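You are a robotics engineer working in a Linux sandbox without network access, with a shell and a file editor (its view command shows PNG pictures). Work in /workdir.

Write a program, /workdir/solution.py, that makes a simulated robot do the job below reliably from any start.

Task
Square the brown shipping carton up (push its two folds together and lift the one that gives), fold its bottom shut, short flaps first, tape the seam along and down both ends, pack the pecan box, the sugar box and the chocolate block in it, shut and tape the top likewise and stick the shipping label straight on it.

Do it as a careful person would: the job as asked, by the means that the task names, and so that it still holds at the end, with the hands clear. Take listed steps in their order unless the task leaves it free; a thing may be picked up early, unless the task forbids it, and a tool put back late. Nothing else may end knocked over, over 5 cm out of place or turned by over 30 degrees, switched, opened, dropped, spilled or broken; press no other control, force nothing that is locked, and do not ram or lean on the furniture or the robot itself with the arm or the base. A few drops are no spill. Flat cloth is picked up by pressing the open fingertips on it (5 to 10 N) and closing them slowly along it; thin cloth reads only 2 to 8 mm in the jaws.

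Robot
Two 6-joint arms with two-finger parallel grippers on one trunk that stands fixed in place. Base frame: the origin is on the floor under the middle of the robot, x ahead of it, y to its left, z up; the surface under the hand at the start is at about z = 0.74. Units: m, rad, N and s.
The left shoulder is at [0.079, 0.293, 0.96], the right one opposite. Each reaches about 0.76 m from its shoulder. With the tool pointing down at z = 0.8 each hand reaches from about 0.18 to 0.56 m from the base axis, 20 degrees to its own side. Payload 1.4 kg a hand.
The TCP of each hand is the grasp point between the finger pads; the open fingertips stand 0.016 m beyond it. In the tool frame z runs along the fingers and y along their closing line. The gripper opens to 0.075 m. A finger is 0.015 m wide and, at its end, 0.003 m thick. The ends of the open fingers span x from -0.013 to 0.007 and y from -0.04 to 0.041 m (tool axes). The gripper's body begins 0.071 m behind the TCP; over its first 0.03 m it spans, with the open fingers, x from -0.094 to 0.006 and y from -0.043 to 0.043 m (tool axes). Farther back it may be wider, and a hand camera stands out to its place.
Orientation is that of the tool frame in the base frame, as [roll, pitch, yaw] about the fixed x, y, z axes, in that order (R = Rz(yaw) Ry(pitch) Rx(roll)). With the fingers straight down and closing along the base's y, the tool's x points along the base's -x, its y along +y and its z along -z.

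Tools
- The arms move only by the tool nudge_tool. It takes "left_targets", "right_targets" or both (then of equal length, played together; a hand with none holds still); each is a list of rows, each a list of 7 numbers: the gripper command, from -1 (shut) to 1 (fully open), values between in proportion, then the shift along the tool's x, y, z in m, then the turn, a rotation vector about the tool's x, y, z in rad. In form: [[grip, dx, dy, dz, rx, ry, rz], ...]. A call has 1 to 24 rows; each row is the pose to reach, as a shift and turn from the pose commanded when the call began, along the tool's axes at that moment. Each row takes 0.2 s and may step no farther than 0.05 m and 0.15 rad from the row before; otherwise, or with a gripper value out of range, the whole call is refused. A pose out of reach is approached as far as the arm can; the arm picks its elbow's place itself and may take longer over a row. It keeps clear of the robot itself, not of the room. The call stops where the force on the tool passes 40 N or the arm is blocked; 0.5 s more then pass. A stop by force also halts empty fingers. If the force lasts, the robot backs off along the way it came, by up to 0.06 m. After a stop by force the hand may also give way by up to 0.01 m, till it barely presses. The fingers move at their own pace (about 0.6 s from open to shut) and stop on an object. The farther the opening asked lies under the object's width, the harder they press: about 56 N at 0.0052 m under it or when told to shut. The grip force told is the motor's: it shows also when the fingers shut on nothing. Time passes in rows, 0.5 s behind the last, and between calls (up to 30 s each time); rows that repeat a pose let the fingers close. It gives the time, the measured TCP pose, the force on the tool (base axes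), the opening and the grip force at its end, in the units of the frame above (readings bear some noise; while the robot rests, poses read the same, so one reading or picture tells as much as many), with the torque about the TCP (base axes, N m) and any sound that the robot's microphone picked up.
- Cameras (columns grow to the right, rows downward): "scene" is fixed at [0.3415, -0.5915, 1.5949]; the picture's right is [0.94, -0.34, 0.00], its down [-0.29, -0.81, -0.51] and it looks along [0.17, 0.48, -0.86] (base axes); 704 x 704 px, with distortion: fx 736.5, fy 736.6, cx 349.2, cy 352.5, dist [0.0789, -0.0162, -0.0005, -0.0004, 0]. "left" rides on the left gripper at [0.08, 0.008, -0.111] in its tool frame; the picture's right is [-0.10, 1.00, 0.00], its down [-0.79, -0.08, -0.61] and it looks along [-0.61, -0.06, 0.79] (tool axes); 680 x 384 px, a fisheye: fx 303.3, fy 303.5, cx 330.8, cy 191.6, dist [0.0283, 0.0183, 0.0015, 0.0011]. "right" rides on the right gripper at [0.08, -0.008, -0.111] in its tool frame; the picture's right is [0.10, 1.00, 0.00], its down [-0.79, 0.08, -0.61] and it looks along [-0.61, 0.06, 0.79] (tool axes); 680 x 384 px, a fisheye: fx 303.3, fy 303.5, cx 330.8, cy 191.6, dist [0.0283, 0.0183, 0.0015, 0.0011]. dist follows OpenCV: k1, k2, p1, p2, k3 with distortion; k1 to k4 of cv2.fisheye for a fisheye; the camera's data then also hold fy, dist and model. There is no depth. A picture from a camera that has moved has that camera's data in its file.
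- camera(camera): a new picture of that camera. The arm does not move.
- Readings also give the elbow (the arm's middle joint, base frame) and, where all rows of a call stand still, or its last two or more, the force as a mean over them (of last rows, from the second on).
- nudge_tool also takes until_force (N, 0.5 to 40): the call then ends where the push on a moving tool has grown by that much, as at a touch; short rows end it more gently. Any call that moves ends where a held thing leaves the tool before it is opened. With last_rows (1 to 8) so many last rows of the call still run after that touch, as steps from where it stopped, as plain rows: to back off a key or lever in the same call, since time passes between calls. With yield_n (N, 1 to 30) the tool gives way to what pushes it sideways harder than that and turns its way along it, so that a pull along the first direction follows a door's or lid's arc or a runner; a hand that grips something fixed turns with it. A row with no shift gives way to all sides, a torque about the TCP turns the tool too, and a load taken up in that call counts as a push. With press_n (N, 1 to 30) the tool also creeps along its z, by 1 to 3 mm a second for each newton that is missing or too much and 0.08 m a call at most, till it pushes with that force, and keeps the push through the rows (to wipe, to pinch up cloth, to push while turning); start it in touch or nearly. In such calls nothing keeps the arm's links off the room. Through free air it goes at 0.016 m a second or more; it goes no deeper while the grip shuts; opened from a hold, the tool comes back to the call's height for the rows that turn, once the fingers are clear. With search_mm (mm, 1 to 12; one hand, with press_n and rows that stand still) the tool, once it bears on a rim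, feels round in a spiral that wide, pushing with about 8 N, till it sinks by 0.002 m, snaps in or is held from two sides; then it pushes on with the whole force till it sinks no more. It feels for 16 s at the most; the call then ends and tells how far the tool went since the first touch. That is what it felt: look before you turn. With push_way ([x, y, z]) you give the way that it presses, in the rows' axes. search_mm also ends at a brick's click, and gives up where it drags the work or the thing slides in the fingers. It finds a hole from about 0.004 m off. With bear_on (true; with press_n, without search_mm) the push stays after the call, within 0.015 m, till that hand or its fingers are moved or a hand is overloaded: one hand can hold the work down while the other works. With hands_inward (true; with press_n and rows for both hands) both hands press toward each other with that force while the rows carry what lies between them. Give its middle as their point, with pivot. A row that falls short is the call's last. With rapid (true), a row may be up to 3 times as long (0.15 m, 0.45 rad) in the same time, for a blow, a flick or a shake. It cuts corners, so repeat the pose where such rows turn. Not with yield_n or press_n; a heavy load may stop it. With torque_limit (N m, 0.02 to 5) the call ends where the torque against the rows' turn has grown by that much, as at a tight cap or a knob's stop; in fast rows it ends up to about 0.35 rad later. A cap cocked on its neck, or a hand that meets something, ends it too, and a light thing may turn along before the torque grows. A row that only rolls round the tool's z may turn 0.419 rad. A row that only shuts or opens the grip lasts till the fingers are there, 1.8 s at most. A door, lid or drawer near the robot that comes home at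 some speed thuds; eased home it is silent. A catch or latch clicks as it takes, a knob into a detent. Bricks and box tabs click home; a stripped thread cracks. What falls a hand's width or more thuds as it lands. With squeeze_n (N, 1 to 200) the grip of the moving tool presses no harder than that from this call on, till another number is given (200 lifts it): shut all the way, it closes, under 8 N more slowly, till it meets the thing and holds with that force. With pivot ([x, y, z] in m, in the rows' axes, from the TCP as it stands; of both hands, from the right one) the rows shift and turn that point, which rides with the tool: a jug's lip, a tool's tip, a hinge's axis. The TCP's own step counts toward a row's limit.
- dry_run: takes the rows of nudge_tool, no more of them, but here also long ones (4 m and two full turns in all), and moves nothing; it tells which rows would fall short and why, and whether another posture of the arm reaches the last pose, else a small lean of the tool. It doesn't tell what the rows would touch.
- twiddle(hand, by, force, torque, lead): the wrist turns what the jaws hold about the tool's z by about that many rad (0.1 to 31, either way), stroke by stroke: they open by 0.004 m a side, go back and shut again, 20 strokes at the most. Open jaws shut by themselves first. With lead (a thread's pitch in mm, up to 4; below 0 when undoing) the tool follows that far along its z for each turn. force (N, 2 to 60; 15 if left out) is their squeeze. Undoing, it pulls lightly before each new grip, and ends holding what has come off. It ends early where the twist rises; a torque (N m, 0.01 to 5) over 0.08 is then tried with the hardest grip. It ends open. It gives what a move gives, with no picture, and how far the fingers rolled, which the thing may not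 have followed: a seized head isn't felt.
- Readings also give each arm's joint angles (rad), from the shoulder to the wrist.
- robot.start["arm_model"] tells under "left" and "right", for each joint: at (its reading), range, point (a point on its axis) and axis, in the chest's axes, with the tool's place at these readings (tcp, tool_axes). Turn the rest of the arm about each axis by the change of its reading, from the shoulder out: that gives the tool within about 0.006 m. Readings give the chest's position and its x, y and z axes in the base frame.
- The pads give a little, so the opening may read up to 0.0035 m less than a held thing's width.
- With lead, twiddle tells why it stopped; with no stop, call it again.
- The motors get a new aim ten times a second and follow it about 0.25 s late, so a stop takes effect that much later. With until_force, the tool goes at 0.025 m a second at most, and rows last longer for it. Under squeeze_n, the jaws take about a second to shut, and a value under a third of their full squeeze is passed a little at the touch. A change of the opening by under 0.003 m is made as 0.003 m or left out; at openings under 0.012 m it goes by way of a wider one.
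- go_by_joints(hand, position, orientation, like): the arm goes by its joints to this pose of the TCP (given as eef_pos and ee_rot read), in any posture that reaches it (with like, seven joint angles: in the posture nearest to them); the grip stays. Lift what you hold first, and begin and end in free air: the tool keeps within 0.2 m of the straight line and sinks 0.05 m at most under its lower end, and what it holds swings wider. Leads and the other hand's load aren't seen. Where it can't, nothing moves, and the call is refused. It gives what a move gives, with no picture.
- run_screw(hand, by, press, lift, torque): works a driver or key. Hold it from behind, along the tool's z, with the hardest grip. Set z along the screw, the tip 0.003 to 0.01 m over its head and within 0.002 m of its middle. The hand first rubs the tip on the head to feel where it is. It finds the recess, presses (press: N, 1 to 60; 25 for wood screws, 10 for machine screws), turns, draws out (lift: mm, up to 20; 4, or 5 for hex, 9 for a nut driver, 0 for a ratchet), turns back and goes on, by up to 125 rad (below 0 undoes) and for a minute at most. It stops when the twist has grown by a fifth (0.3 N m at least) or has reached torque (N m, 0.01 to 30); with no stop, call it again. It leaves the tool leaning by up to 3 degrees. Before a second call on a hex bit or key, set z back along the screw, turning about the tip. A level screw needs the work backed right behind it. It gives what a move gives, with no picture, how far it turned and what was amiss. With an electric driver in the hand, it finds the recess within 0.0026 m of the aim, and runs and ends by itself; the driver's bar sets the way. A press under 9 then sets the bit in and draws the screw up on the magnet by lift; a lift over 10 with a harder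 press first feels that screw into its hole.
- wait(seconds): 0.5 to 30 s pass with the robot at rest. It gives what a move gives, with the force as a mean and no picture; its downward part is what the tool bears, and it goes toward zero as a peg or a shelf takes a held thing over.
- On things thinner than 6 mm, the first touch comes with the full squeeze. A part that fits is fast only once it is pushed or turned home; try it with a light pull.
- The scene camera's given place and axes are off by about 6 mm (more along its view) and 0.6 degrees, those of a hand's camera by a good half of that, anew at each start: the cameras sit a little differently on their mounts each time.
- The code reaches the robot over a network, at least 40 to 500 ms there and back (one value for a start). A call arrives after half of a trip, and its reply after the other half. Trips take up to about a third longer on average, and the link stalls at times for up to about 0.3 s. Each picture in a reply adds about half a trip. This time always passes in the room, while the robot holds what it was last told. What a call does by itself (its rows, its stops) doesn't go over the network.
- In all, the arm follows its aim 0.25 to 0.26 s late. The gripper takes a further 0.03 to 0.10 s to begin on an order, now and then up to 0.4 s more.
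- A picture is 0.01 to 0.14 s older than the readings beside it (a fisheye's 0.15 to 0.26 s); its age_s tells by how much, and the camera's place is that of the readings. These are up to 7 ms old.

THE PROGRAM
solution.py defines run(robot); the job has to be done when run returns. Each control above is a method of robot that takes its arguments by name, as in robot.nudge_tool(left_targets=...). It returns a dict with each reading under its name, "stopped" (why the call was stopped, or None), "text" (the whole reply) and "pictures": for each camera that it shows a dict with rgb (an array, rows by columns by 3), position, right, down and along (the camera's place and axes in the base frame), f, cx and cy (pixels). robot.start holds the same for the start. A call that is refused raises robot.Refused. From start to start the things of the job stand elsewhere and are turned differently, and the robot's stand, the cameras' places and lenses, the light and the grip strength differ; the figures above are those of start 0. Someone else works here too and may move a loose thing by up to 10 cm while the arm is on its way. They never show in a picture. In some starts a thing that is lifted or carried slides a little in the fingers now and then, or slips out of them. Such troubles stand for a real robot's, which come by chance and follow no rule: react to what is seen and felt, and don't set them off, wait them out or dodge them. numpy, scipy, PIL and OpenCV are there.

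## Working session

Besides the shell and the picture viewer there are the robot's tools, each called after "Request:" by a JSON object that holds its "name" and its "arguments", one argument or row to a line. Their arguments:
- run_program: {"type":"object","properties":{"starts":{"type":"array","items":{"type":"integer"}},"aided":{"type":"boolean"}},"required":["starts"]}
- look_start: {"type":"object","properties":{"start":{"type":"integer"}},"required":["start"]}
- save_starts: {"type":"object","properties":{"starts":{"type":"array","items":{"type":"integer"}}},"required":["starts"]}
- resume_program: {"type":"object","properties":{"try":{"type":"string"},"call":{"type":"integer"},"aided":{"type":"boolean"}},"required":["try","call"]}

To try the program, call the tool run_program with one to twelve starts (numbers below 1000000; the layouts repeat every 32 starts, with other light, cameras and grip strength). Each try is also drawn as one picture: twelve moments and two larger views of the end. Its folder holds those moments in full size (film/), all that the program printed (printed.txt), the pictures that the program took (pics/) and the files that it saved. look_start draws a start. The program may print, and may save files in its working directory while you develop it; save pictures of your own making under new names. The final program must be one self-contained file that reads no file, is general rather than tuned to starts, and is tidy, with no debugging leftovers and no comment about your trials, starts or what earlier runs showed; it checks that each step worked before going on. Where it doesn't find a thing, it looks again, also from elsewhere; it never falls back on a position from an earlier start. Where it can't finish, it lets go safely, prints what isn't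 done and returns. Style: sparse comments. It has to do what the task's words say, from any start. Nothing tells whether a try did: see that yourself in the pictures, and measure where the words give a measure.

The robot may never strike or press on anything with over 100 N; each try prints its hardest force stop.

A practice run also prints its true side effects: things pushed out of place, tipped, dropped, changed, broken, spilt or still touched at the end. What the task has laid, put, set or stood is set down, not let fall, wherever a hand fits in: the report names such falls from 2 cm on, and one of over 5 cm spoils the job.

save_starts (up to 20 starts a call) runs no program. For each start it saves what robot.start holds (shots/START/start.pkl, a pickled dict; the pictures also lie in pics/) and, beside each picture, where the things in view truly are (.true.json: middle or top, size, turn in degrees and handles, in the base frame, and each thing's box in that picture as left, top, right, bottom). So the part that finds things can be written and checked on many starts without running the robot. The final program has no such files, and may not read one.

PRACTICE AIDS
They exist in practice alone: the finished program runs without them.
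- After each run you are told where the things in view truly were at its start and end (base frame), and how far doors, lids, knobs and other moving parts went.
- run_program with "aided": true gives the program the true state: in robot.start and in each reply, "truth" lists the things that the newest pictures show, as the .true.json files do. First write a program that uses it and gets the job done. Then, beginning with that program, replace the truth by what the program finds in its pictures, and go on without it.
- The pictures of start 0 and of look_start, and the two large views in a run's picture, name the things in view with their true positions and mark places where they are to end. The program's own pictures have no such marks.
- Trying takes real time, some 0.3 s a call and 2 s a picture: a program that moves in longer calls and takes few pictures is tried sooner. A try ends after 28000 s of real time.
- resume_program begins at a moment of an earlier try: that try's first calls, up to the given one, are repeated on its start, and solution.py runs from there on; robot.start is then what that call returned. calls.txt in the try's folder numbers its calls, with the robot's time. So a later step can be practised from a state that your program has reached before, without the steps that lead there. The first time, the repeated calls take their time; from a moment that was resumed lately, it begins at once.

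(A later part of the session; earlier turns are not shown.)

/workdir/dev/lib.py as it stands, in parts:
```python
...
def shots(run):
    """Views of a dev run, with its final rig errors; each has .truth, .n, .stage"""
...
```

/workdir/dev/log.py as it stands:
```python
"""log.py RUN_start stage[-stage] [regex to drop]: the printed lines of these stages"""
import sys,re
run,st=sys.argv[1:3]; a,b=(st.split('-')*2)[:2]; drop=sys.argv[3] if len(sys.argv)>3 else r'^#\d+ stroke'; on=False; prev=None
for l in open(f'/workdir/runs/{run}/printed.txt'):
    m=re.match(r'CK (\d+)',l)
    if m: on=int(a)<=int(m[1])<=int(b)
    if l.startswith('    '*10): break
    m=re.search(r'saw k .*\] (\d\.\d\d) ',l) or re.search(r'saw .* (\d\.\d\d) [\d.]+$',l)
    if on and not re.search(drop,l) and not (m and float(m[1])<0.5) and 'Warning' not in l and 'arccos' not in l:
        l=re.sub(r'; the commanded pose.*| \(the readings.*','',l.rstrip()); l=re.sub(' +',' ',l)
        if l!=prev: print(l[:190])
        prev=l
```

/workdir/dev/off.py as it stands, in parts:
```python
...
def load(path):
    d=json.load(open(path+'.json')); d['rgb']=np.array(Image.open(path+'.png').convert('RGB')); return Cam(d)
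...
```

```bash
cd /workdir; cat src/c_things.py src/h_pack.py; cat dev/build.py dev/all.sh; cat /tmp/t6.py
```

```text
# ---------------------------------------------------------------- the things

LENGTH, WIDTH, HEIGHT, FLAP, CARD = 0.22, 0.16, 0.111, 0.08, 0.0035
GOODS = {'pecan box': vec(0.115, 0.055, 0.045), 'sugar box': vec(0.1, 0.052, 0.044), 'chocolate block': vec(0.085, 0.05, 0.026)}
LABEL = vec(0.114, 0.076, 0.001)
FEEDER_TOP = TABLE + 0.075
GUN_HEIGHT = TABLE + 0.029
ROLL, ROLLER, GUN_MIDDLE, GUN_WEIGHT = vec(0.0305, 0.009, 0), vec(0.1415, -0.051, 0), vec(0.029, 0.003, 0), 4.4
GUN_HULL = np.array([*(ROLL + 0.054 * Rz(a) @ X + z * Z for a in range(0, 360, 15) for z in (-0.024, 0.024)),
                     *(ROLL + vec(x, y, -0.029) for x, y in ((-0.07, -0.03), (0, 0.03), (0.11, -0.06))),
                     *(ROLLER + vec(x, y, z) for x, y in ((0.012, 0), (0, -0.012)) for z in (-0.026, 0.026)),
                     *itertools.product([-0.153], (-0.028, -0.006), (-0.015, 0.015))])


class Kind(NamedTuple):
    """What a thing looks like: boxes by colour to search for and to fit the outline of, and boxes to keep off."""
    patches: dict
    edges: dict
    solid: list
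    least_share: float = 0.55


def disc(centre, radius, height, n=6):
    return [box(centre, [1.98 * radius, 1.98 * radius * np.tan(np.pi / 2 / n), height], Rz(180 * i / n)) for i in range(n)]


def flat_carton():
    """y runs from the right fold to the left one."""
    plates = [box([0, y, TABLE + z], [HEIGHT + 2 * FLAP - 2 * CARD * (wide == WIDTH), wide, CARD], Rx(rise))
              for y, z, wide, rise in ((0.08, 0.002, LENGTH, 0), (0.11, 0.008, WIDTH, -2), (-0.11, 0.005, WIDTH, -2), (-0.08, 0.011, LENGTH, 0))]
    return Kind({'card': plates}, {'warm': plates}, [box([0, 0, TABLE + 0.006], [HEIGHT + 2 * FLAP, LENGTH + WIDTH, 0.012])])


def packet(size, patches, edge):
    whole = [box([0, 0, TABLE + size[2] / 2], size)]
    return Kind(dict.fromkeys(patches, whole), {edge: whole}, whole)


def gun(lie=None):
    """x runs from the handle to the roller, z toward the hub; it lies on its plate, unless another lie is given."""
    handle, hub, roll = [box([-0.091, -0.017, 0], [0.125, 0.022, 0.03])], disc(ROLL + 0.0245 * Z, 0.037, 0.002), disc(ROLL, 0.054, 0.048)
    nose, flat = [box([0.11, -0.035, 0], [0.087, 0.056, 0.056])], (GUN_HEIGHT * Z, np.eye(3))
    if lie is not None:
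        return Kind({}, {}, placed(handle + disc(ROLL, 0.054, 0.054) + nose, *gun_at(lie * (0, 0, 0, 1, 1))))
    return Kind({}, {'red': placed(handle + hub, *flat), 'warm': placed(handle + roll, *flat)},
                placed([*handle, box(ROLL, [0.108, 0.108, 0.058]), *nose], *flat), 0.35)


def gun_at(lie):
    """The origin and axes of a gun that touches the table, from its lie: x and y of its roll, yaw, pitch and tilt; also of many."""
    G = Rotation.from_euler('ZYX', lie[..., 2:], degrees=True).as_matrix()
    g = lie[..., :3] - G @ ROLL
    g[..., 2] = TABLE - (G[..., 2, :] @ GUN_HULL.T).min(-1)
    return g, G


def gun_skin():
    """Points on the gun's faces with their normals, by colour."""
    spokes, across, tape = [Rz(a) @ X for a in range(0, 360, 15)], (-0.018, -0.006, 0.006, 0.018), Rz(42) @ X
    strip = np.linspace(ROLL + 0.054 * tape, ROLLER + 0.01 * tape, 9)[3:]
    orange = [(ROLL + 0.054 * d + z * Z, d) for d in spokes for z in across] + [(ROLL + 0.046 * d + 0.024 * Z, 1.3 * Z) for d in spokes]
    orange += [(ROLL + 0.046 * d - 0.024 * Z, -Z) for d in spokes[3:10]] + [(ROLLER + 0.012 * d + z * Z, d) for d in spokes[::4] for z in across]
    orange += [(p + z * Z, s * tape) for p in strip for z in across for s in (1, -0.5)]
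    red = [(ROLL + r * d + 0.025 * Z, Z) for r, n in ((0.031, 1), (0.016, 3)) for d in spokes[::n]]
    red += [(vec(x, -0.017, 0) + (n + s * cross(X, n)) * (0, 0.011, 0.015), n)
            for x in np.linspace(-0.148, -0.035, 10) for n in (Y, -Y, Z, -Z) for s in (-0.5, 0.5)]
    plate = [(vec(x, y - 0.15 * x, -0.029), -Z) for x in np.linspace(-0.02, 0.08, 8) for y in (-0.025, -0.01, 0.005)]
    return {'orange': np.array(orange), 'red': np.array(red), 'white': np.array(plate)}


def search_gun(views, cover):
    """The lie in which the gun's faces best show their colours, and how many of their points do so."""
    rng, skin = np.random.default_rng(0), gun_skin()

    def score(lies, every, blame):
        (g, G), total = gun_at(lies), 0
        faces = {colour: (rows[::every, 0] @ G.transpose(0, 2, 1) + g[:, None], rows[::every, 1] @ G.transpose(0, 2, 1))
                 for colour, rows in skin.items()}
        for view in views:
            shown = struck(view.p, g + G @ ROLL, cover) > 1
            for colour, (P, N) in faces.items():
                facing = np.maximum(0, (N * (view.p - P)).sum(-1) / norm(view.p - P, axis=-1))
                total = total + shown * (facing * np.clip(view.bears_out(colour, P), -blame, colour != 'white')).sum(1)
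        return total * every

    spots = lattice([box([0.53, -0.33, TABLE + 0.035], [0.7, 0.8, 0])], 0.02)
    ball = spots[:, None] + lattice([box([0, 0, 0], [0.07, 0.07, 0.04])], 0.02)
    orange = sum((struck(view.p, spots, cover) > 1) * view.bears_out('orange', ball).clip(0).mean(1) for view in views)
    lies = spots[np.argsort(-orange)[rng.integers(60, size=5000)]] + rng.uniform(-1, 1, (5000, 3)) * (0.015, 0.015, 180)
    rests = np.array([(0, 0), (0, 0), (0, 180), (-21, -90), (-7, 90), (-10, -45), (0, 45)])
    lies = np.column_stack([lies, rests[rng.integers(len(rests), size=len(lies))]])
    scores, shake = score(lies, 7, 0.1), vec(0.015, 0.015, 20, 6, 20)
    for n in np.geomspace(70, 3, 14).astype(int):
        tried = lies[np.argsort(-scores)[:n], None] + rng.normal(size=(n, 490 // n, 5)) * shake * (np.arange(490 // n) > 0)[:, None]
        scores = score(tried.reshape(-1, 5), *((3, 0.2) if n > 20 else (1, 1))).reshape(n, -1)
        lies, scores, shake = tried[np.arange(n), scores.argmax(1)], scores.max(1), shake * 0.85
    return wrap(lies[scores.argmax()]), scores.max()


def feeder():
    """The label lies about the origin, and its free end stands out toward -x."""
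    body, white = box([0.026, 0, TABLE + 0.037], [0.118, 0.12, 0.074]), box([-0.009, 0, FEEDER_TOP], LABEL - 0.018 * X)
    return Kind({'white': [white], 'slate': [box([0.03, y, TABLE + 0.04], [0.1, 0.012, 0.06]) for y in (-0.052, 0.052)]},
                {'white': [white]}, [body, box([0, 0, FEEDER_TOP], LABEL)])


def leaflet():
    """It leans back from the middle of its foot."""
    def spots(places, size):
        return placed([box([0, y, z], size) for y, z in places], TABLE * Z, Ry(30))
    drawings = [*itertools.product((0.15, 0.05, -0.05), (0.227, 0.137)), (-0.15, 0.23), (0.1, 0.05), (-0.1, 0.06)]
    blanks = [(-0.15, 0.14), (0, 0.05), (0.18, 0.05), (-0.18, 0.05)]
    sheet = spots([(0, 0.15)], [0.002, 0.42, 0.3])
    return Kind({'warm': spots(drawings, [0.002, 0.05, 0.05]), 'white': spots(blanks, [0.002, 0.05, 0.07])}, {'white': sheet}, sheet, 0.4)


KINDS = {'flat carton': flat_carton(), 'tape gun': gun(), 'label': feeder(), 'leaflet': leaflet(),
         'pecan box': packet(GOODS['pecan box'], ['orange'], 'warm'),
         'sugar box': packet(GOODS['sugar box'], ['blue', 'blue or white'], 'blue or white'),
         'chocolate block': packet(GOODS['chocolate block'], ['red'], 'warm or white')}


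def stood(boxes, place):
    return placed(boxes, vec(place[0], place[1], 0), Rz(place[2]))


def on_table(parts):
    """The shape of rigid parts that stand at (x, y, yaw)."""
    return lambda place: {colour: stood(boxes, place) for colour, boxes in parts.items()}


FLAPS = 'left', 'right', 'near', 'far'
OPEN, TUCKED, AJAR, SHUT = (0, 0, 0, 0), (90, 90, 0, 0), (90, 90, 55, 55), (90, 90, 90, 90)


class Carton(NamedTuple):
    """The squared carton with its flaps' angles. Its axes: v across the seam, u along it, and toward the upper end."""
    c: np.ndarray
    R: np.ndarray
    upper: tuple
    lower: tuple
    skew: float = 0.0

    @property
    def v(self):
        return self.R[:, 0]

    @property
    def u(self):
        return self.R[:, 1]

    @property
    def place(self):
        yaw = heading(self.v) if abs(self.v[2]) < 0.7 else heading(self.u) - 90
        return vec(*self.c[:2], yaw)

    def at(self, v, u, z):
        """A point, from the middle of the upper end."""
        return self.c + self.R @ vec(v, u, HEIGHT / 2 + z)

    def flap(self, name, angle, end=1):
        """The middle of a flap's hinge, the way from there to its free edge, and its outer normal."""
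        s, askew, up = 1 if name in ('left', 'far') else -1, self.R @ Rz(self.skew), end * self.R[:, 2]
        if name in SIDE:
            hinge, out = s * (LENGTH + CARD) / 2 * self.u + (HEIGHT / 2 - CARD) * up, s * askew[:, 1]
        else:
            hinge, out = s * (WIDTH + CARD) / 2 * askew[:, 0] + HEIGHT / 2 * up, s * self.v
        return self.c + hinge, cos(angle) * up - sin(angle) * out, cos(angle) * out + sin(angle) * up

    def plates(self):
        boxes = []
        for name, upper, lower in zip(FLAPS, self.upper, self.lower):
            wide = WIDTH if name in SIDE else LENGTH
            hinge, d, n = self.flap(name, 0)
            boxes.append(box(hinge - d * ((hinge - self.c) @ d), [HEIGHT, wide + CARD, CARD], frame(n, d)))
            for end, angle in ((1, upper), (-1, lower)):
                hinge, d, n = self.flap(name, angle, end)
                boxes.append(box(hinge + d * FLAP / 2, [FLAP, wide, CARD], frame(n, d)))
        return boxes

    def put(self, place, tilt=None, clear=0.0):
        """The same carton at (x, y, yaw), its lowest edge this far over the table."""
        tilt = Rz(-self.place[2]) @ self.R if tilt is None else tilt
        k = self._replace(c=vec(place[0], place[1], 0), R=Rz(place[2]) @ tilt)
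        lowest = min(c[2] - np.abs(R[2]) @ half for c, R, half in k.plates())
        return k._replace(c=k.c + (TABLE + clear - lowest) * Z)


def carton(place, tilt, upper, lower):
    return Carton(vec(0, 0, 0), np.eye(3), upper, lower).put(place, tilt)


STANDING, LYING, ON_END = np.eye(3), Ry(-90), Rx(-90)


# ---------------------------------------------------------------- packing

class Stowage(NamedTuple):
    """Which hand packs a thing, where in the carton, and how it holds and leans it."""
    hand: str
    v: float
    u: float
    along: float
    tilt: float
    lean: float


STOW_PLACE = vec(0.39, -0.02, 10)
STOWAGE = {'pecan box': Stowage('left', 0.05, 0.012, -0.03, 12, 14),
           'sugar box': Stowage('right', -0.025, 0.052, 0.018, 20, 0),
           'chocolate block': Stowage('left', -0.025, -0.054, 0.02, 20, 0)}


def goods_grip(name):
    """The tool's pose in the frame of the thing, whose x points to the camera's side."""
    s = STOWAGE[name]
    return vec(s.along, 0, GOODS[name][2] / 2 - 0.004), frame(vec(-sin(s.tilt), 0, -cos(s.tilt)), X)


def goods_grasp(name, place, up=0.0):
    (p, R), G = goods_grip(name), Rz(place[2])
    return vec(*place[:2], TABLE + GOODS[name][2] / 2 + up) + G @ p, G @ R


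def stow(k, name, up, weight=0.0):
    """The command that holds a thing this high over its place in the carton."""
    s, size, (p, R) = STOWAGE[name], GOODS[name], goods_grip(name)
    extra = ramp(up, 0.08, 0.19) * (22 - s.tilt)
    lean = s.lean or 8 * ramp(up, 0.12, 0.2)
    G = k.R @ Ry(-lean) @ Rz(90 * SIDE[s.hand]) @ Ry(extra)
    c = k.at(s.v * (1 - 0.5 * ramp(up, *((0.02, 0.1) if s.lean else (0.055, 0.11)))), s.u - SIDE[s.hand] * 0.001 * extra, 0)
    c[2] = TABLE + 2 * CARD + size[2] / 2 + size[1] / 2 * sin(lean) + up
    return loaded(s.hand, c + G @ p, G @ R, (c, weight * Z))


def stow_reach(k, name):
    return 0.1 * margin(STOWAGE[name].hand, [stow(k, name, up, 2) for up in (0, 0.1, 0.21)])


class Packer(Taper):
    """Puts the goods into the carton."""

    def __init__(self, robot):
        super().__init__(robot)
        self.last_held = {}

    def grasp_for(self, name, place):
        """How much room the better of the two grips on a thing has, and the thing's place for that grip."""
        h, size = STOWAGE[name].hand, GOODS[name]
        rim = lattice(stood([box([0, 0, FEEDER_TOP], size * (1, 1, 0))], place), 0.02)
        overhead = distance(self.world['label'], rim).min() - 0.008
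        return max(((min(overhead, self.ease(h, [back(goods_grasp(name, p), d) for d in (0, 0.03, 0.06)] + [goods_grasp(name, p, 0.07)],
                                             (name, 'table'), size[1] + 0.016) - 0.005), p)
                    for p in (place, place + 180 * Z)), key=lambda option: option[0])

    def in_carton(self, place, rim=0.0):
        k = self.carton
        return (np.abs((vec(*place[:2], 0) - k.c) @ k.R)[:2] < vec(WIDTH, LENGTH) / 2 + rim).all()

    def pick(self, name, attempt):
        """Takes a thing up from the table, or else draws it to where it can be taken; tells whether it is held."""
        h, size = STOWAGE[name].hand, GOODS[name]
        room, self.places[name] = self.grasp_for(name, self.places[name])
        self.say('fetch', name, room, self.places[name])  # DEV
        if room < -0.002 * attempt:
            self.drag(h, name, size[2] * Z, 7, (-35, -15, 0, 15, 35, 145, 165, 180, 195, 215),
                      lambda place: min(place[0] - min(0.36, self.nearest), self.grasp_for(name, place)[0]))
        elif self.close_in(h, name, partial(goods_grasp, name), size[1] + 0.018, size[1], 40):
            del self.world[name]
            self.load[h] = carried(goods_grip(name), balls(X * (0.02 - size[0] / 2), X * (size[0] / 2 - 0.02), 4, 0.034))
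            self.go(h, goods_grasp(name, self.places[name], 0.07))
        return len(self.load[h]) > 0

    def lower(self, name):
        """Sets a held thing down in the carton: on the floor, or else on what is in its way."""
        h, k = STOWAGE[name].hand, self.carton
        self.go(h, *(stow(k, name, up, 2) for up in between(0.19, 0.065, 6)), step=0.02)
        short = 0.7 * np.clip(stow(k, name, 0.065)[0] - self.pose(h)[0], -0.008, 0.008) * (1, 1, 0)
        for aside in (0, -0.007, -0.012):
            high, low, down = ((p + short + aside * k.v, R) for p, R in (stow(k, name, 0.06, 2), stow(k, name, 0.025, 2), stow(k, name, -0.006)))
            self.go(h, high, low, step=0.012)
            self.say('low', short, self.pose(h)[0] - stow(k, name, 0.025)[0])  # DEV
            if self.pose(h)[0][2] < stow(k, name, 0.034)[0][2]:
                self.go(h, down, step=0.008)
                break
        self.peek('down', h)  # DEV
        self.go(h, self.pose(h))
        self.load[h], self.last_held[name] = EMPTY, self.pose(h)[0]
        self.jaws(h, GOODS[name][1] + 0.008)

    def rise(self, name):
        """Takes the hand out of the carton."""
        h, k = STOWAGE[name].hand, self.carton
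        p, R = self.pose(h)
        ups = [up for up in (0.1, 0.15, 0.19) if stow(k, name, up)[0][2] > p[2] + 0.03]
        self.go(h, (p + 0.03 * k.R @ Ry(-STOWAGE[name].lean) @ Z, R), *(stow(k, name, up) for up in ups), step=0.02)
        self.peek('out', h)  # DEV

    def put_back(self, name):
        h, place = STOWAGE[name].hand, self.places[name]
        self.travel(h, goods_grasp(name, place, 0.07))
        self.go(h, goods_grasp(name, place, -0.002))
        self.load[h] = EMPTY
        self.note(name, place)
        self.withdraw(h, 0.06, GOODS[name][1] + 0.018)

    def pack(self, name):
        h = STOWAGE[name].hand
        for attempt in range(9):
            if stow_reach(self.carton, name) < 0.002 or abs(self.carton.place[2] - STOW_PLACE[2]) > 15:
                self.swivel(choose(near(STOW_PLACE, 0.06, 0.01), lambda p: norm(p - STOW_PLACE) / 8,
                                   lambda p: [self.gap(RING, p, 'carton') + 0.02, stow_reach(self.carton.put(p), name)], 0.02), 0.01)
            try:
                if self.in_carton(self.find(name, [h])):
                    break
            except Trouble:
                if name not in self.last_held or not self.in_carton(self.last_held[name], 0.04):
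                    raise
                break
            try:
                if self.pick(name, attempt):
                    self.approach((h, stow(self.carton, name, 0.21, 2)))
                    self.lower(name)
                    self.rise(name)
                    break
            except Trouble as trouble:
                print(trouble)
                self.failed('pack', trouble)  # DEV
                self.last_held[name] = self.pose(h)[0]
                if self.in_carton(self.pose(h)[0]):
                    self.rise(name)
                with suppress(Slipped):
                    if len(self.load[h]):
                        self.put_back(name)
                self.jaws(h, 0.06)
                self.see_carton(self.carton)
        else:
            raise Trouble(f'the {name} cannot be picked up')
        self.world.pop(name, None)
        self.see_carton(self.carton)

"""build.py final | [last=N] [peek=1,2] [loud=1,2] [strict=0] [from=RUN:ck] [body=file] [tail=N]"""
import sys,glob,base64
src=''.join(open(f).read() for f in sorted(glob.glob('/workdir/src/[a-x]_*.py')))
if sys.argv[1:]==['final']:
    src=''.join(l for l in src.splitlines(True) if not l.rstrip().endswith('# DEV'))
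else:
    o=dict(a.split('=') for a in sys.argv[1:]); st=''
    if 'from' in o:
        run,ck=o['from'].split(':'); st=base64.b64encode(open(sorted(glob.glob(f'/workdir/runs/{run}*'))[0]+f'/ck_{ck}.pkl','rb').read()).decode()
        import pickle; print('resume',sorted(glob.glob(f'/workdir/runs/{run}*'))[0],'call',pickle.loads(base64.b64decode(st))['calls'])
    src+=open('/workdir/dev/hooks.py').read()
    src+=f"\nSTATE={st!r}\nLAST={o.get('last',99)}\nSTRICT={o.get('strict',1)}\nTAIL={o.get('tail',1500)}\nPEEK=lambda i:i in [{o.get('peek','')}]\nLOUD=lambda i:i in [{o.get('loud',o.get('peek',''))}]\nBODY=None\n"
    if 'body' in o: src+=open(f"/workdir/dev/{o['body']}.py").read()
compile(src,'s','exec'); open('/workdir/solution.py','w').write(src)
export OMP_NUM_THREADS=1 OPENBLAS_NUM_THREADS=1; (python3 dev/sim.py $(seq 0 15) "$@" > /tmp/s1.txt &  python3 dev/sim.py $(seq 16 31) "$@" > /tmp/s2.txt; wait); cat /tmp/s1.txt /tmp/s2.txt | grep '^[0-9]' | sed 's/calls.*s  *\[/[/; /calls.*s *$/d' | cut -c1-420
import sys; A=sys.argv[1:]; sys.argv=['x','0','last=-1']
src=open('/workdir/dev/sim.py').read(); exec(src[:src.index('for n in [int(a)')])
LOUD=0
class S2(Sim):
    def say(s,*a,**k):
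        if a[0]=='right': s.best=a[3]
    def drag(s,*a):
        super().drag(*a); s.dragged=True
cases=[(x,y,yaw,p,t) for p,t in ((-21,-90),(0,180),(-7,90)) for yaw,(x,y) in zip((120,150,180,-150,-120,60,0),((0.62,-0.2),(0.65,-0.33),(0.58,-0.2),(0.6,-0.3),(0.6,-0.25),(0.55,-0.35),(0.55,-0.3)))]
for i,lie in list(enumerate(cases))[int(A[0])::2]:
    n=(5*i)%32
    job=S2(Fake(pickle.load(open(f'/workdir/shots/{n}/start.pkl','rb')))); job.true=L[n]; job.notes=[]; job.bad={}; job.stage=4
    job.survey(); del job.world['flat carton']; job.expect(carton(SEAM_PLACE,STANDING,AJAR,SHUT))
    job.watch(job.carton.c,SIDE)
    lie=vec(*lie); t=time.time(); out=[]; first=lie.copy()
    for step in range(5):
        job.gun_lie=lie; job.kinds['tape gun']=gun(lie); job.note('tape gun',lie[:3]); job.dragged=False
        try: job.spot_gun(); job.right_gun()
        except Exception as e: out.append(repr(e)[:60]); break
        if job.dragged: lie=np.r_[job.places['tape gun'],lie[3:]]; out.append('drag(%.2f %.2f)'%tuple(lie[:2])); continue
        g=job.best[1]; out.append('w%d y%d t%d'%(job.best[0]*1e3,g[2],g[4]))
        if abs(g[4])<60: out.append('FLAT'); break
        lie=np.r_[g[:3],(-21,-90) if g[4]<0 else (-7,90)]
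    print(first[2:],*out,'%.0fs'%(time.time()-t),'; '.join('%s %d'%x for x in job.bad.items() if x[1]<=-3 and 'tape gun' not in x[0]),flush=True)
```

```bash
cd /workdir; ls runs | tail -13; python3 dev/log.py 103_start83 10-10 'match|carton' | cut -c1-220 | head -120; ls runs/103_start83 | head -30; ls runs/103_start83/pics | wc -l
```

```text
102_start5
103_start64
103_start68
103_start72
103_start73
103_start76
103_start77
103_start80
103_start81
103_start82
103_start83
103_start84
103_start85
CK 10 call 670 time 1112 real 2998
#670 seam spot [ 0.45 -0.01 65. ] [0.036 0.037 0.017 0.037]
#675 saw k (409 -26 10) sk2 [90 90 2 0] 0.78 2.6 | unseen
#678 lugged l(424 -93 896) F[1 0 0] f[ 2 -1 1] r(291 -234 984) F[ 0 -1 1] f[0 0 0]
#686 saw k (447 -13 63) sk4 [90 90 3 -1] 0.78 2.8 | unseen
#686 saw k (447 -13 63) sk4 [90 90 3 -1] 0.77 2.8 | unseen
CK 10swivelled call 686 time 1132 real 3051
#691 saw k (445 -12 63) sk3 [90 90 1 -1] 0.70 3.0 | unseen
#694 shoved 4 -1 r 0.055 slid 0.0 2.0
#695 shoved 17 9 r 0.054 slid 0.0 2.2
#696 shoved 28 12 r 0.043 slid -0.0 3.1
#697 shoved 31 22 r 0.049 slid 0.001 5.4
#698 shoved 41 34 r 0.049 slid 0.001 6.5
#699 shoved 53 48 r 0.048 slid 0.001 7.1
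#700 shoved 67 66 r 0.048 slid 0.0 7.4
#701 shoved 85 88 r 0.046 slid -0.001 6.8
#702 shoved 90 89 r 0.041 slid -0.006 5.2
#707 shoved 4 3 r 0.054 slid 0.0 2.0
#708 shoved 22 10 r 0.052 slid 0.0 1.3
#709 shoved 29 16 r 0.052 slid 0.0 2.9
#710 shoved 35 23 r 0.053 slid 0.001 4.7
#711 shoved 42 31 r 0.047 slid 0.001 6.4
#712 shoved 50 44 r 0.049 slid 0.001 7.8
#713 shoved 63 61 r 0.05 slid 0.001 8.1
#714 shoved 80 79 r 0.051 slid 0.0 7.6
#715 shoved 90 89 r 0.05 slid 0.0 7.2
#723 saw k (448 -13 62) sk4 [90 90 55 54] 0.79 2.7 | unseen
CK 10held call 723 time 1196 real 3183
#726 lie [ 0.524 -0.305 167.477 -3.559 178.858] 33.738
#729 lie [ 0.524 -0.306 168.444 -3.776 -179.981] 54.157
#732 lie [ 0.525 -0.304 167.714 -3.664 178.477] 89.93
#732 right [ 0.525 -0.304 167.714 -3.664 178.477] 3 (0.03, array([ 0.45 , -0.34 , 167.714, -9. , -45. ]), np.float64(0.00971660227620422))
#734 off right 35
#735 off right 35 !
#736 off right 35 !
#741 gripped tape gun 0.0000 l(330 190 984) F[0 0 0] f[1 0 0] r(618 -354 786) F[ 4 6 -4] f[-1 -1 2]
#747 lie [ 0.524 -0.305 174.802 -3.82 -179.278] 33.977
#750 lie [ 0.524 -0.305 174.881 -3.272 -179.794] 47.485
#753 lie [ 0.524 -0.305 174.811 -3.595 178.518] 82.0
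#753 right [ 0.524 -0.305 174.811 -3.595 178.518] 2 (0.052, array([ 0.55 , -0.39 , 174.811, -6. , -30. ]), np.float64(0.005470153109820048))
#755 off right 38
#756 off right 36 !
#757 off right 36 !
#762 gripped tape gun 0.0000 l(330 190 984) F[0 0 0] f[1 0 0] r(503 -321 775) F[1 2 8] f[-1 -2 7]
#768 lie [ 0.548 -0.276 145.39 -3.91 179.836] 34.091
#771 lie [ 0.549 -0.275 143.823 -3.264 179.451] 56.089
#774 lie [ 0.545 -0.277 145.63 -3.887 179.006] 86.939
#774 right [ 0.545 -0.277 145.63 -3.887 179.006] 3 (0.03, array([ 0.45, -0.29, 170.63, -9. , -45. ]), np.float64(0.005065717229213761))
STOP l(330 191 984) f[0 0 1] r(583 -405 792) f[0 1 5] : 3
row 23 (row 23: joint 4 at its end (1 is at the shoulder); short by 0.012 m and 0.07 rad)
#776 find_gun:1817 right_gun:1805 close_in:1693 travel:898 go:842 move:2413 move:839
#780 off right 18
#781 off right 18 !
#782 off right 2 !
#784 lie [ 0.543 -0.276 145.375 -3.45 178.915] 32.552
#787 lie [ 0.546 -0.275 144.685 -3.624 179.896] 55.38
#790 lie [ 0.547 -0.277 144.818 -3.929 -179.848] 86.41
#790 right [ 0.547 -0.277 144.818 -3.929 -179.848] 3 (0.03, array([ 0.45 , -0.29 , 169.818, -9. , -45. ]), np.float64(0.00873597517732434))
#792 off right 34
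#793 off right 34 !
#794 off right 34 !
STOP l(329 191 984) f[0 0 0] r(583 -384 791) f[-2 -4 8] : 3
row 1 (row 1: joint 4 at its end (1 is at the shoulder); short by 0.008 m and 0.0 rad)
#797 find_gun:1817 right_gun:1805 close_in:1697 settle:853 go:842 move:2413 move:839
#801 off right 35
#802 off right 35 !
#803 off right 1 !
#805 lie [ 0.549 -0.279 147.631 -4. -179.465] 32.137
#808 lie [ 0.544 -0.277 147.297 -3.947 178.847] 54.513
#811 lie [ 0.545 -0.276 147.343 -3.469 177.238] 86.923
#811 right [ 0.545 -0.276 147.343 -3.469 177.238] 2 (0.022, array([ 0.45 , -0.29 , 147.343, -0. , 98. ]), np.float64(0.013345021576245671))
#818 gripped tape gun 0.0221 l(329 191 984) F[0 0 0] f[-1 -1 0] r(619 -349 752) F[ 0 0 -1] f[-1 0 2]
#826 lie [ 0.469 -0.239 132.151 -3.259 179.871] 37.088
#829 lie [ 0.475 -0.242 131.109 -2.838 -179.949] 63.477
#832 lie [ 0.471 -0.242 132.739 -3.257 177.765] 93.946
#832 right [ 0.471 -0.242 132.739 -3.257 177.765] 2 (0.022, array([ 0.45 , -0.29 , 157.739, -0. , 98. ]), np.float64(0.013345021576245671))
#837 gripped tape gun 0.0000 l(329 191 984) F[0 0 0] f[0 0 0] r(525 -327 755) F[ 0 -1 -2] f[-2 0 0]
#843 lie [ 0.534 -0.226 147.205 -1.913 179.331] 29.313
#846 lie [ 0.532 -0.229 149.066 -3.103 179.36 ] 47.497
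#849 lie [ 0.532 -0.232 149.922 -3.111 178.892] 76.583
#849 right [ 0.532 -0.232 149.922 -3.111 178.892] 2 (0.022, array([ 0.45 , -0.29 , 149.922, -0. , 98. ]), np.float64(0.01334502157624556))
#853 gripped tape gun 0.0218 l(329 191 984) F[0 0 0] f[0 0 0] r(605 -302 751) F[ 0 0 -1] f[0 0 1]
#861 lie [ 0.483 -0.229 148.192 -3.787 170.634] 38.567
#864 lie [ 0.483 -0.23 148.141 -4.531 176.135] 61.87
#867 lie [ 0.483 -0.229 147.378 -4.16 171.581] 95.242
#867 right [ 0.483 -0.229 147.378 -4.16 171.581] 2 (0.022, array([ 0.45 , -0.29 , 147.378, -0. , 98. ]), np.float64(0.013345021576245782))
#873 gripped tape gun 0.0218 l(329 191 984) F[0 0 0] f[0 0 0] r(551 -300 750) F[ 0 0 -1] f[-1 1 0]
the tape gun cannot be laid flat
#878 handling:1127 seal:2020 tape:1965 take_gun:1844 find_gun:1822
#890 saw k (447 -13 62) sk4 [90 90 82 90] 0.70 2.5 | unseen
#890 saw k (447 -13 62) sk4 [90 90 82 90] 0.71 2.5 | unseen
#890 saw k (447 -13 62) sk3 [90 90 54 54] 0.79 2.6 | unseen
#890 taped [ 0 0 0 0 1 0 0 -1 0 -3 -3 0 0 0 0 0 0 0 -2 0 -4 -3]
shut and tape the top: the tape does not cover the seam
#890 work:2346 seal:2027
CK 10held call 897 time 1483 real 3650
#900 lie [ 0.467 -0.277 116.997 -0.369 179.313] 32.413
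#903 lie [ 0.468 -0.275 118.283 -2.143 178.679] 59.069
#906 lie [ 0.468 -0.275 118.499 -1.859 179.293] 83.05
#906 right [ 0.468 -0.275 118.499 -1.859 179.293] 3 (0.022, array([ 0.45 , -0.29 , 168.499, -0. , 98. ]), np.float64(0.013345021576245671))
STOP l(313 216 1037) f[ 0 0 -1] r(529 -375 788) f[2 0 1] : 4, the hardest at 40 N stopped in row 1 (right hand): the force on the tool passed its limit at 40 N
stopped in row 1 (right hand): the force on the tool passed its limit at 40 N
#913 find_gun:1817 right_gun:1805 close_in:1699 jaws:845 go:842 move:2413 move:839
calls.txt
ck_0.pkl
ck_1.pkl
ck_10.pkl
ck_10held.pkl
ck_10swivelled.pkl
ck_2.pkl
ck_3.pkl
ck_4.pkl
ck_4held.pkl
ck_4swivelled.pkl
ck_5.pkl
ck_6.pkl
ck_7.pkl
ck_8.pkl
ck_9.pkl
film
film.png
pics
printed.txt
shots.pkl
solution.py
552
```

```bash
cd /workdir; sed -n 815,828p runs/103_start83/calls.txt | cut -c1-250; ls runs/103_start83/film; cat dev/pic.py | head -30; python3 - <<'E'
import pickle
s=pickle.load(open('/workdir/runs/103_start83/shots.pkl','rb'))
print(type(s), len(s))
try:
    print([ (x[0],x[1]) if not isinstance(x,dict) else list(x) for x in (s if isinstance(s,list) else s.items())][-60:][:3])
except Exception as e: print(e)
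E
```

```text
815 1346.0 s nudge_tool
816 1346.9 s nudge_tool
817 1348.4 s nudge_tool
818 1350.1 s nudge_tool
819 1353.6 s nudge_tool
820 1357.1 s nudge_tool
821 1357.9 s nudge_tool
822 1359.0 s nudge_tool
823 1360.5 s nudge_tool
824 1365.8 s nudge_tool
825 1366.0 s camera
826 1366.2 s camera
827 1368.6 s nudge_tool
828 1368.7 s camera
00_0s.png
01_555s.png
02_767s.png
03_973s.png
04_1112s.png
05_1203s.png
06_1295s.png
07_1334s.png
08_1394s.png
09_1433s.png
10_1485s.png
11_1509s.png
"""pic.py run cols width call[l|r|s][@x0,y0,x1,y1] ... : montage of the pictures at or just before these calls"""
exec(open('/workdir/dev/lib.py').read())
S,_=shots(sys.argv[1]); ims=[]
if len(sys.argv)==2: print(' '.join('%d%s'%(s.n,s.name[0]) for s in S))
for a in sys.argv[4:]:
    a,*crop=a.split('@'); s=min((s for s in S if s.name[0]==a[-1]),key=lambda s:abs(s.n-int(a[:-1]))); im=np.array(Image.open(s.f).convert('RGB'))
    if crop: x0,y0,x1,y1=map(int,crop[0].split(',')); im=im[y0:y1,x0:x1].copy()
    w=int(sys.argv[3]); im=cv2.resize(im,(w,w*im.shape[0]//im.shape[1]),interpolation=cv2.INTER_CUBIC if w>im.shape[1] else cv2.INTER_AREA)
    cv2.putText(im,'%d%s'%(s.n,s.name[0]),(3,14),0,0.5,(255,255,0)); ims.append(im)
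if ims: save(ims,int(sys.argv[2]))
<class 'tuple'> 2
'tuple' object has no attribute 'items'
```

View /workdir/runs/103_start83/film.png

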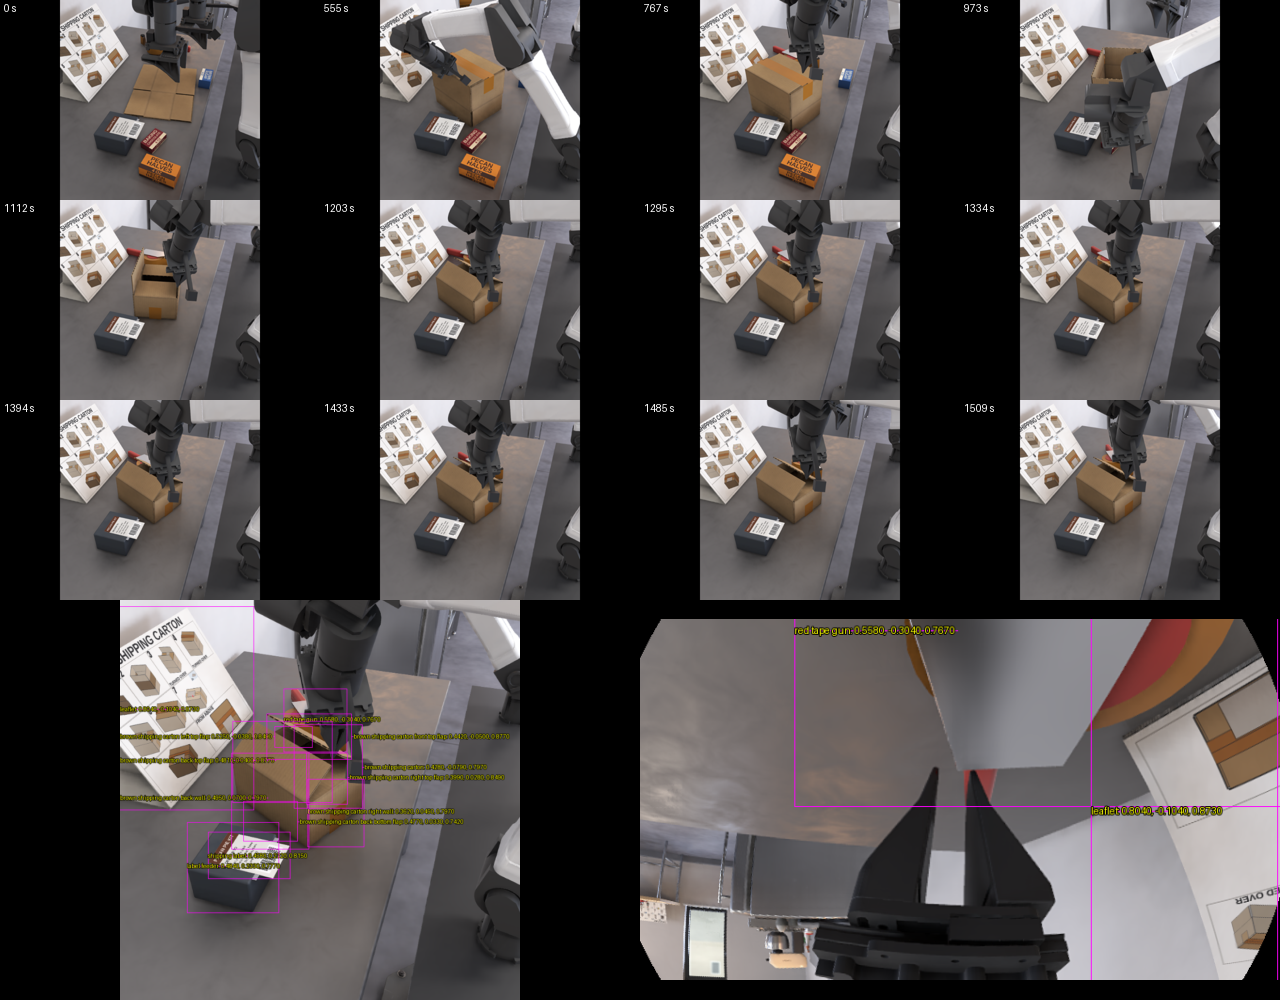

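```bash
cd /workdir; python3 dev/pic.py 103_start83 | tr ' ' '\n' | tail -90 | tr '\n' ' '; python3 dev/pic.py 103_start83 3 420 811s@330,150,680,500 818s@330,150,680,500 826s@330,150,680,500 853s@330,150,680,500 861s@330,150,680,500 873s@330,150,680,500 811r 818r 826r 853r 861r 873r
```

```text
617l 620l 627s 628l 629r 637s 638l 639r 644s 645l 646r 652s 653l 654r 657s 658l 659r 668s 669l 670r 673s 674l 675r 684s 685l 686r 689s 690l 691r 721s 722l 723r 725s 726r 728s 729r 731s 732r 746s 747r 749s 750r 752s 753r 767s 768r 770s 771r 773s 774r 783s 784r 786s 787r 789s 790r 804s 805r 807s 808r 810s 811r 825s 826r 828s 829r 831s 832r 842s 843r 845s 846r 848s 849r 860s 861r 863s 864r 866s 867r 888s 889l 890r 899s 900r 902s 903r 905s 906r 914s 
```

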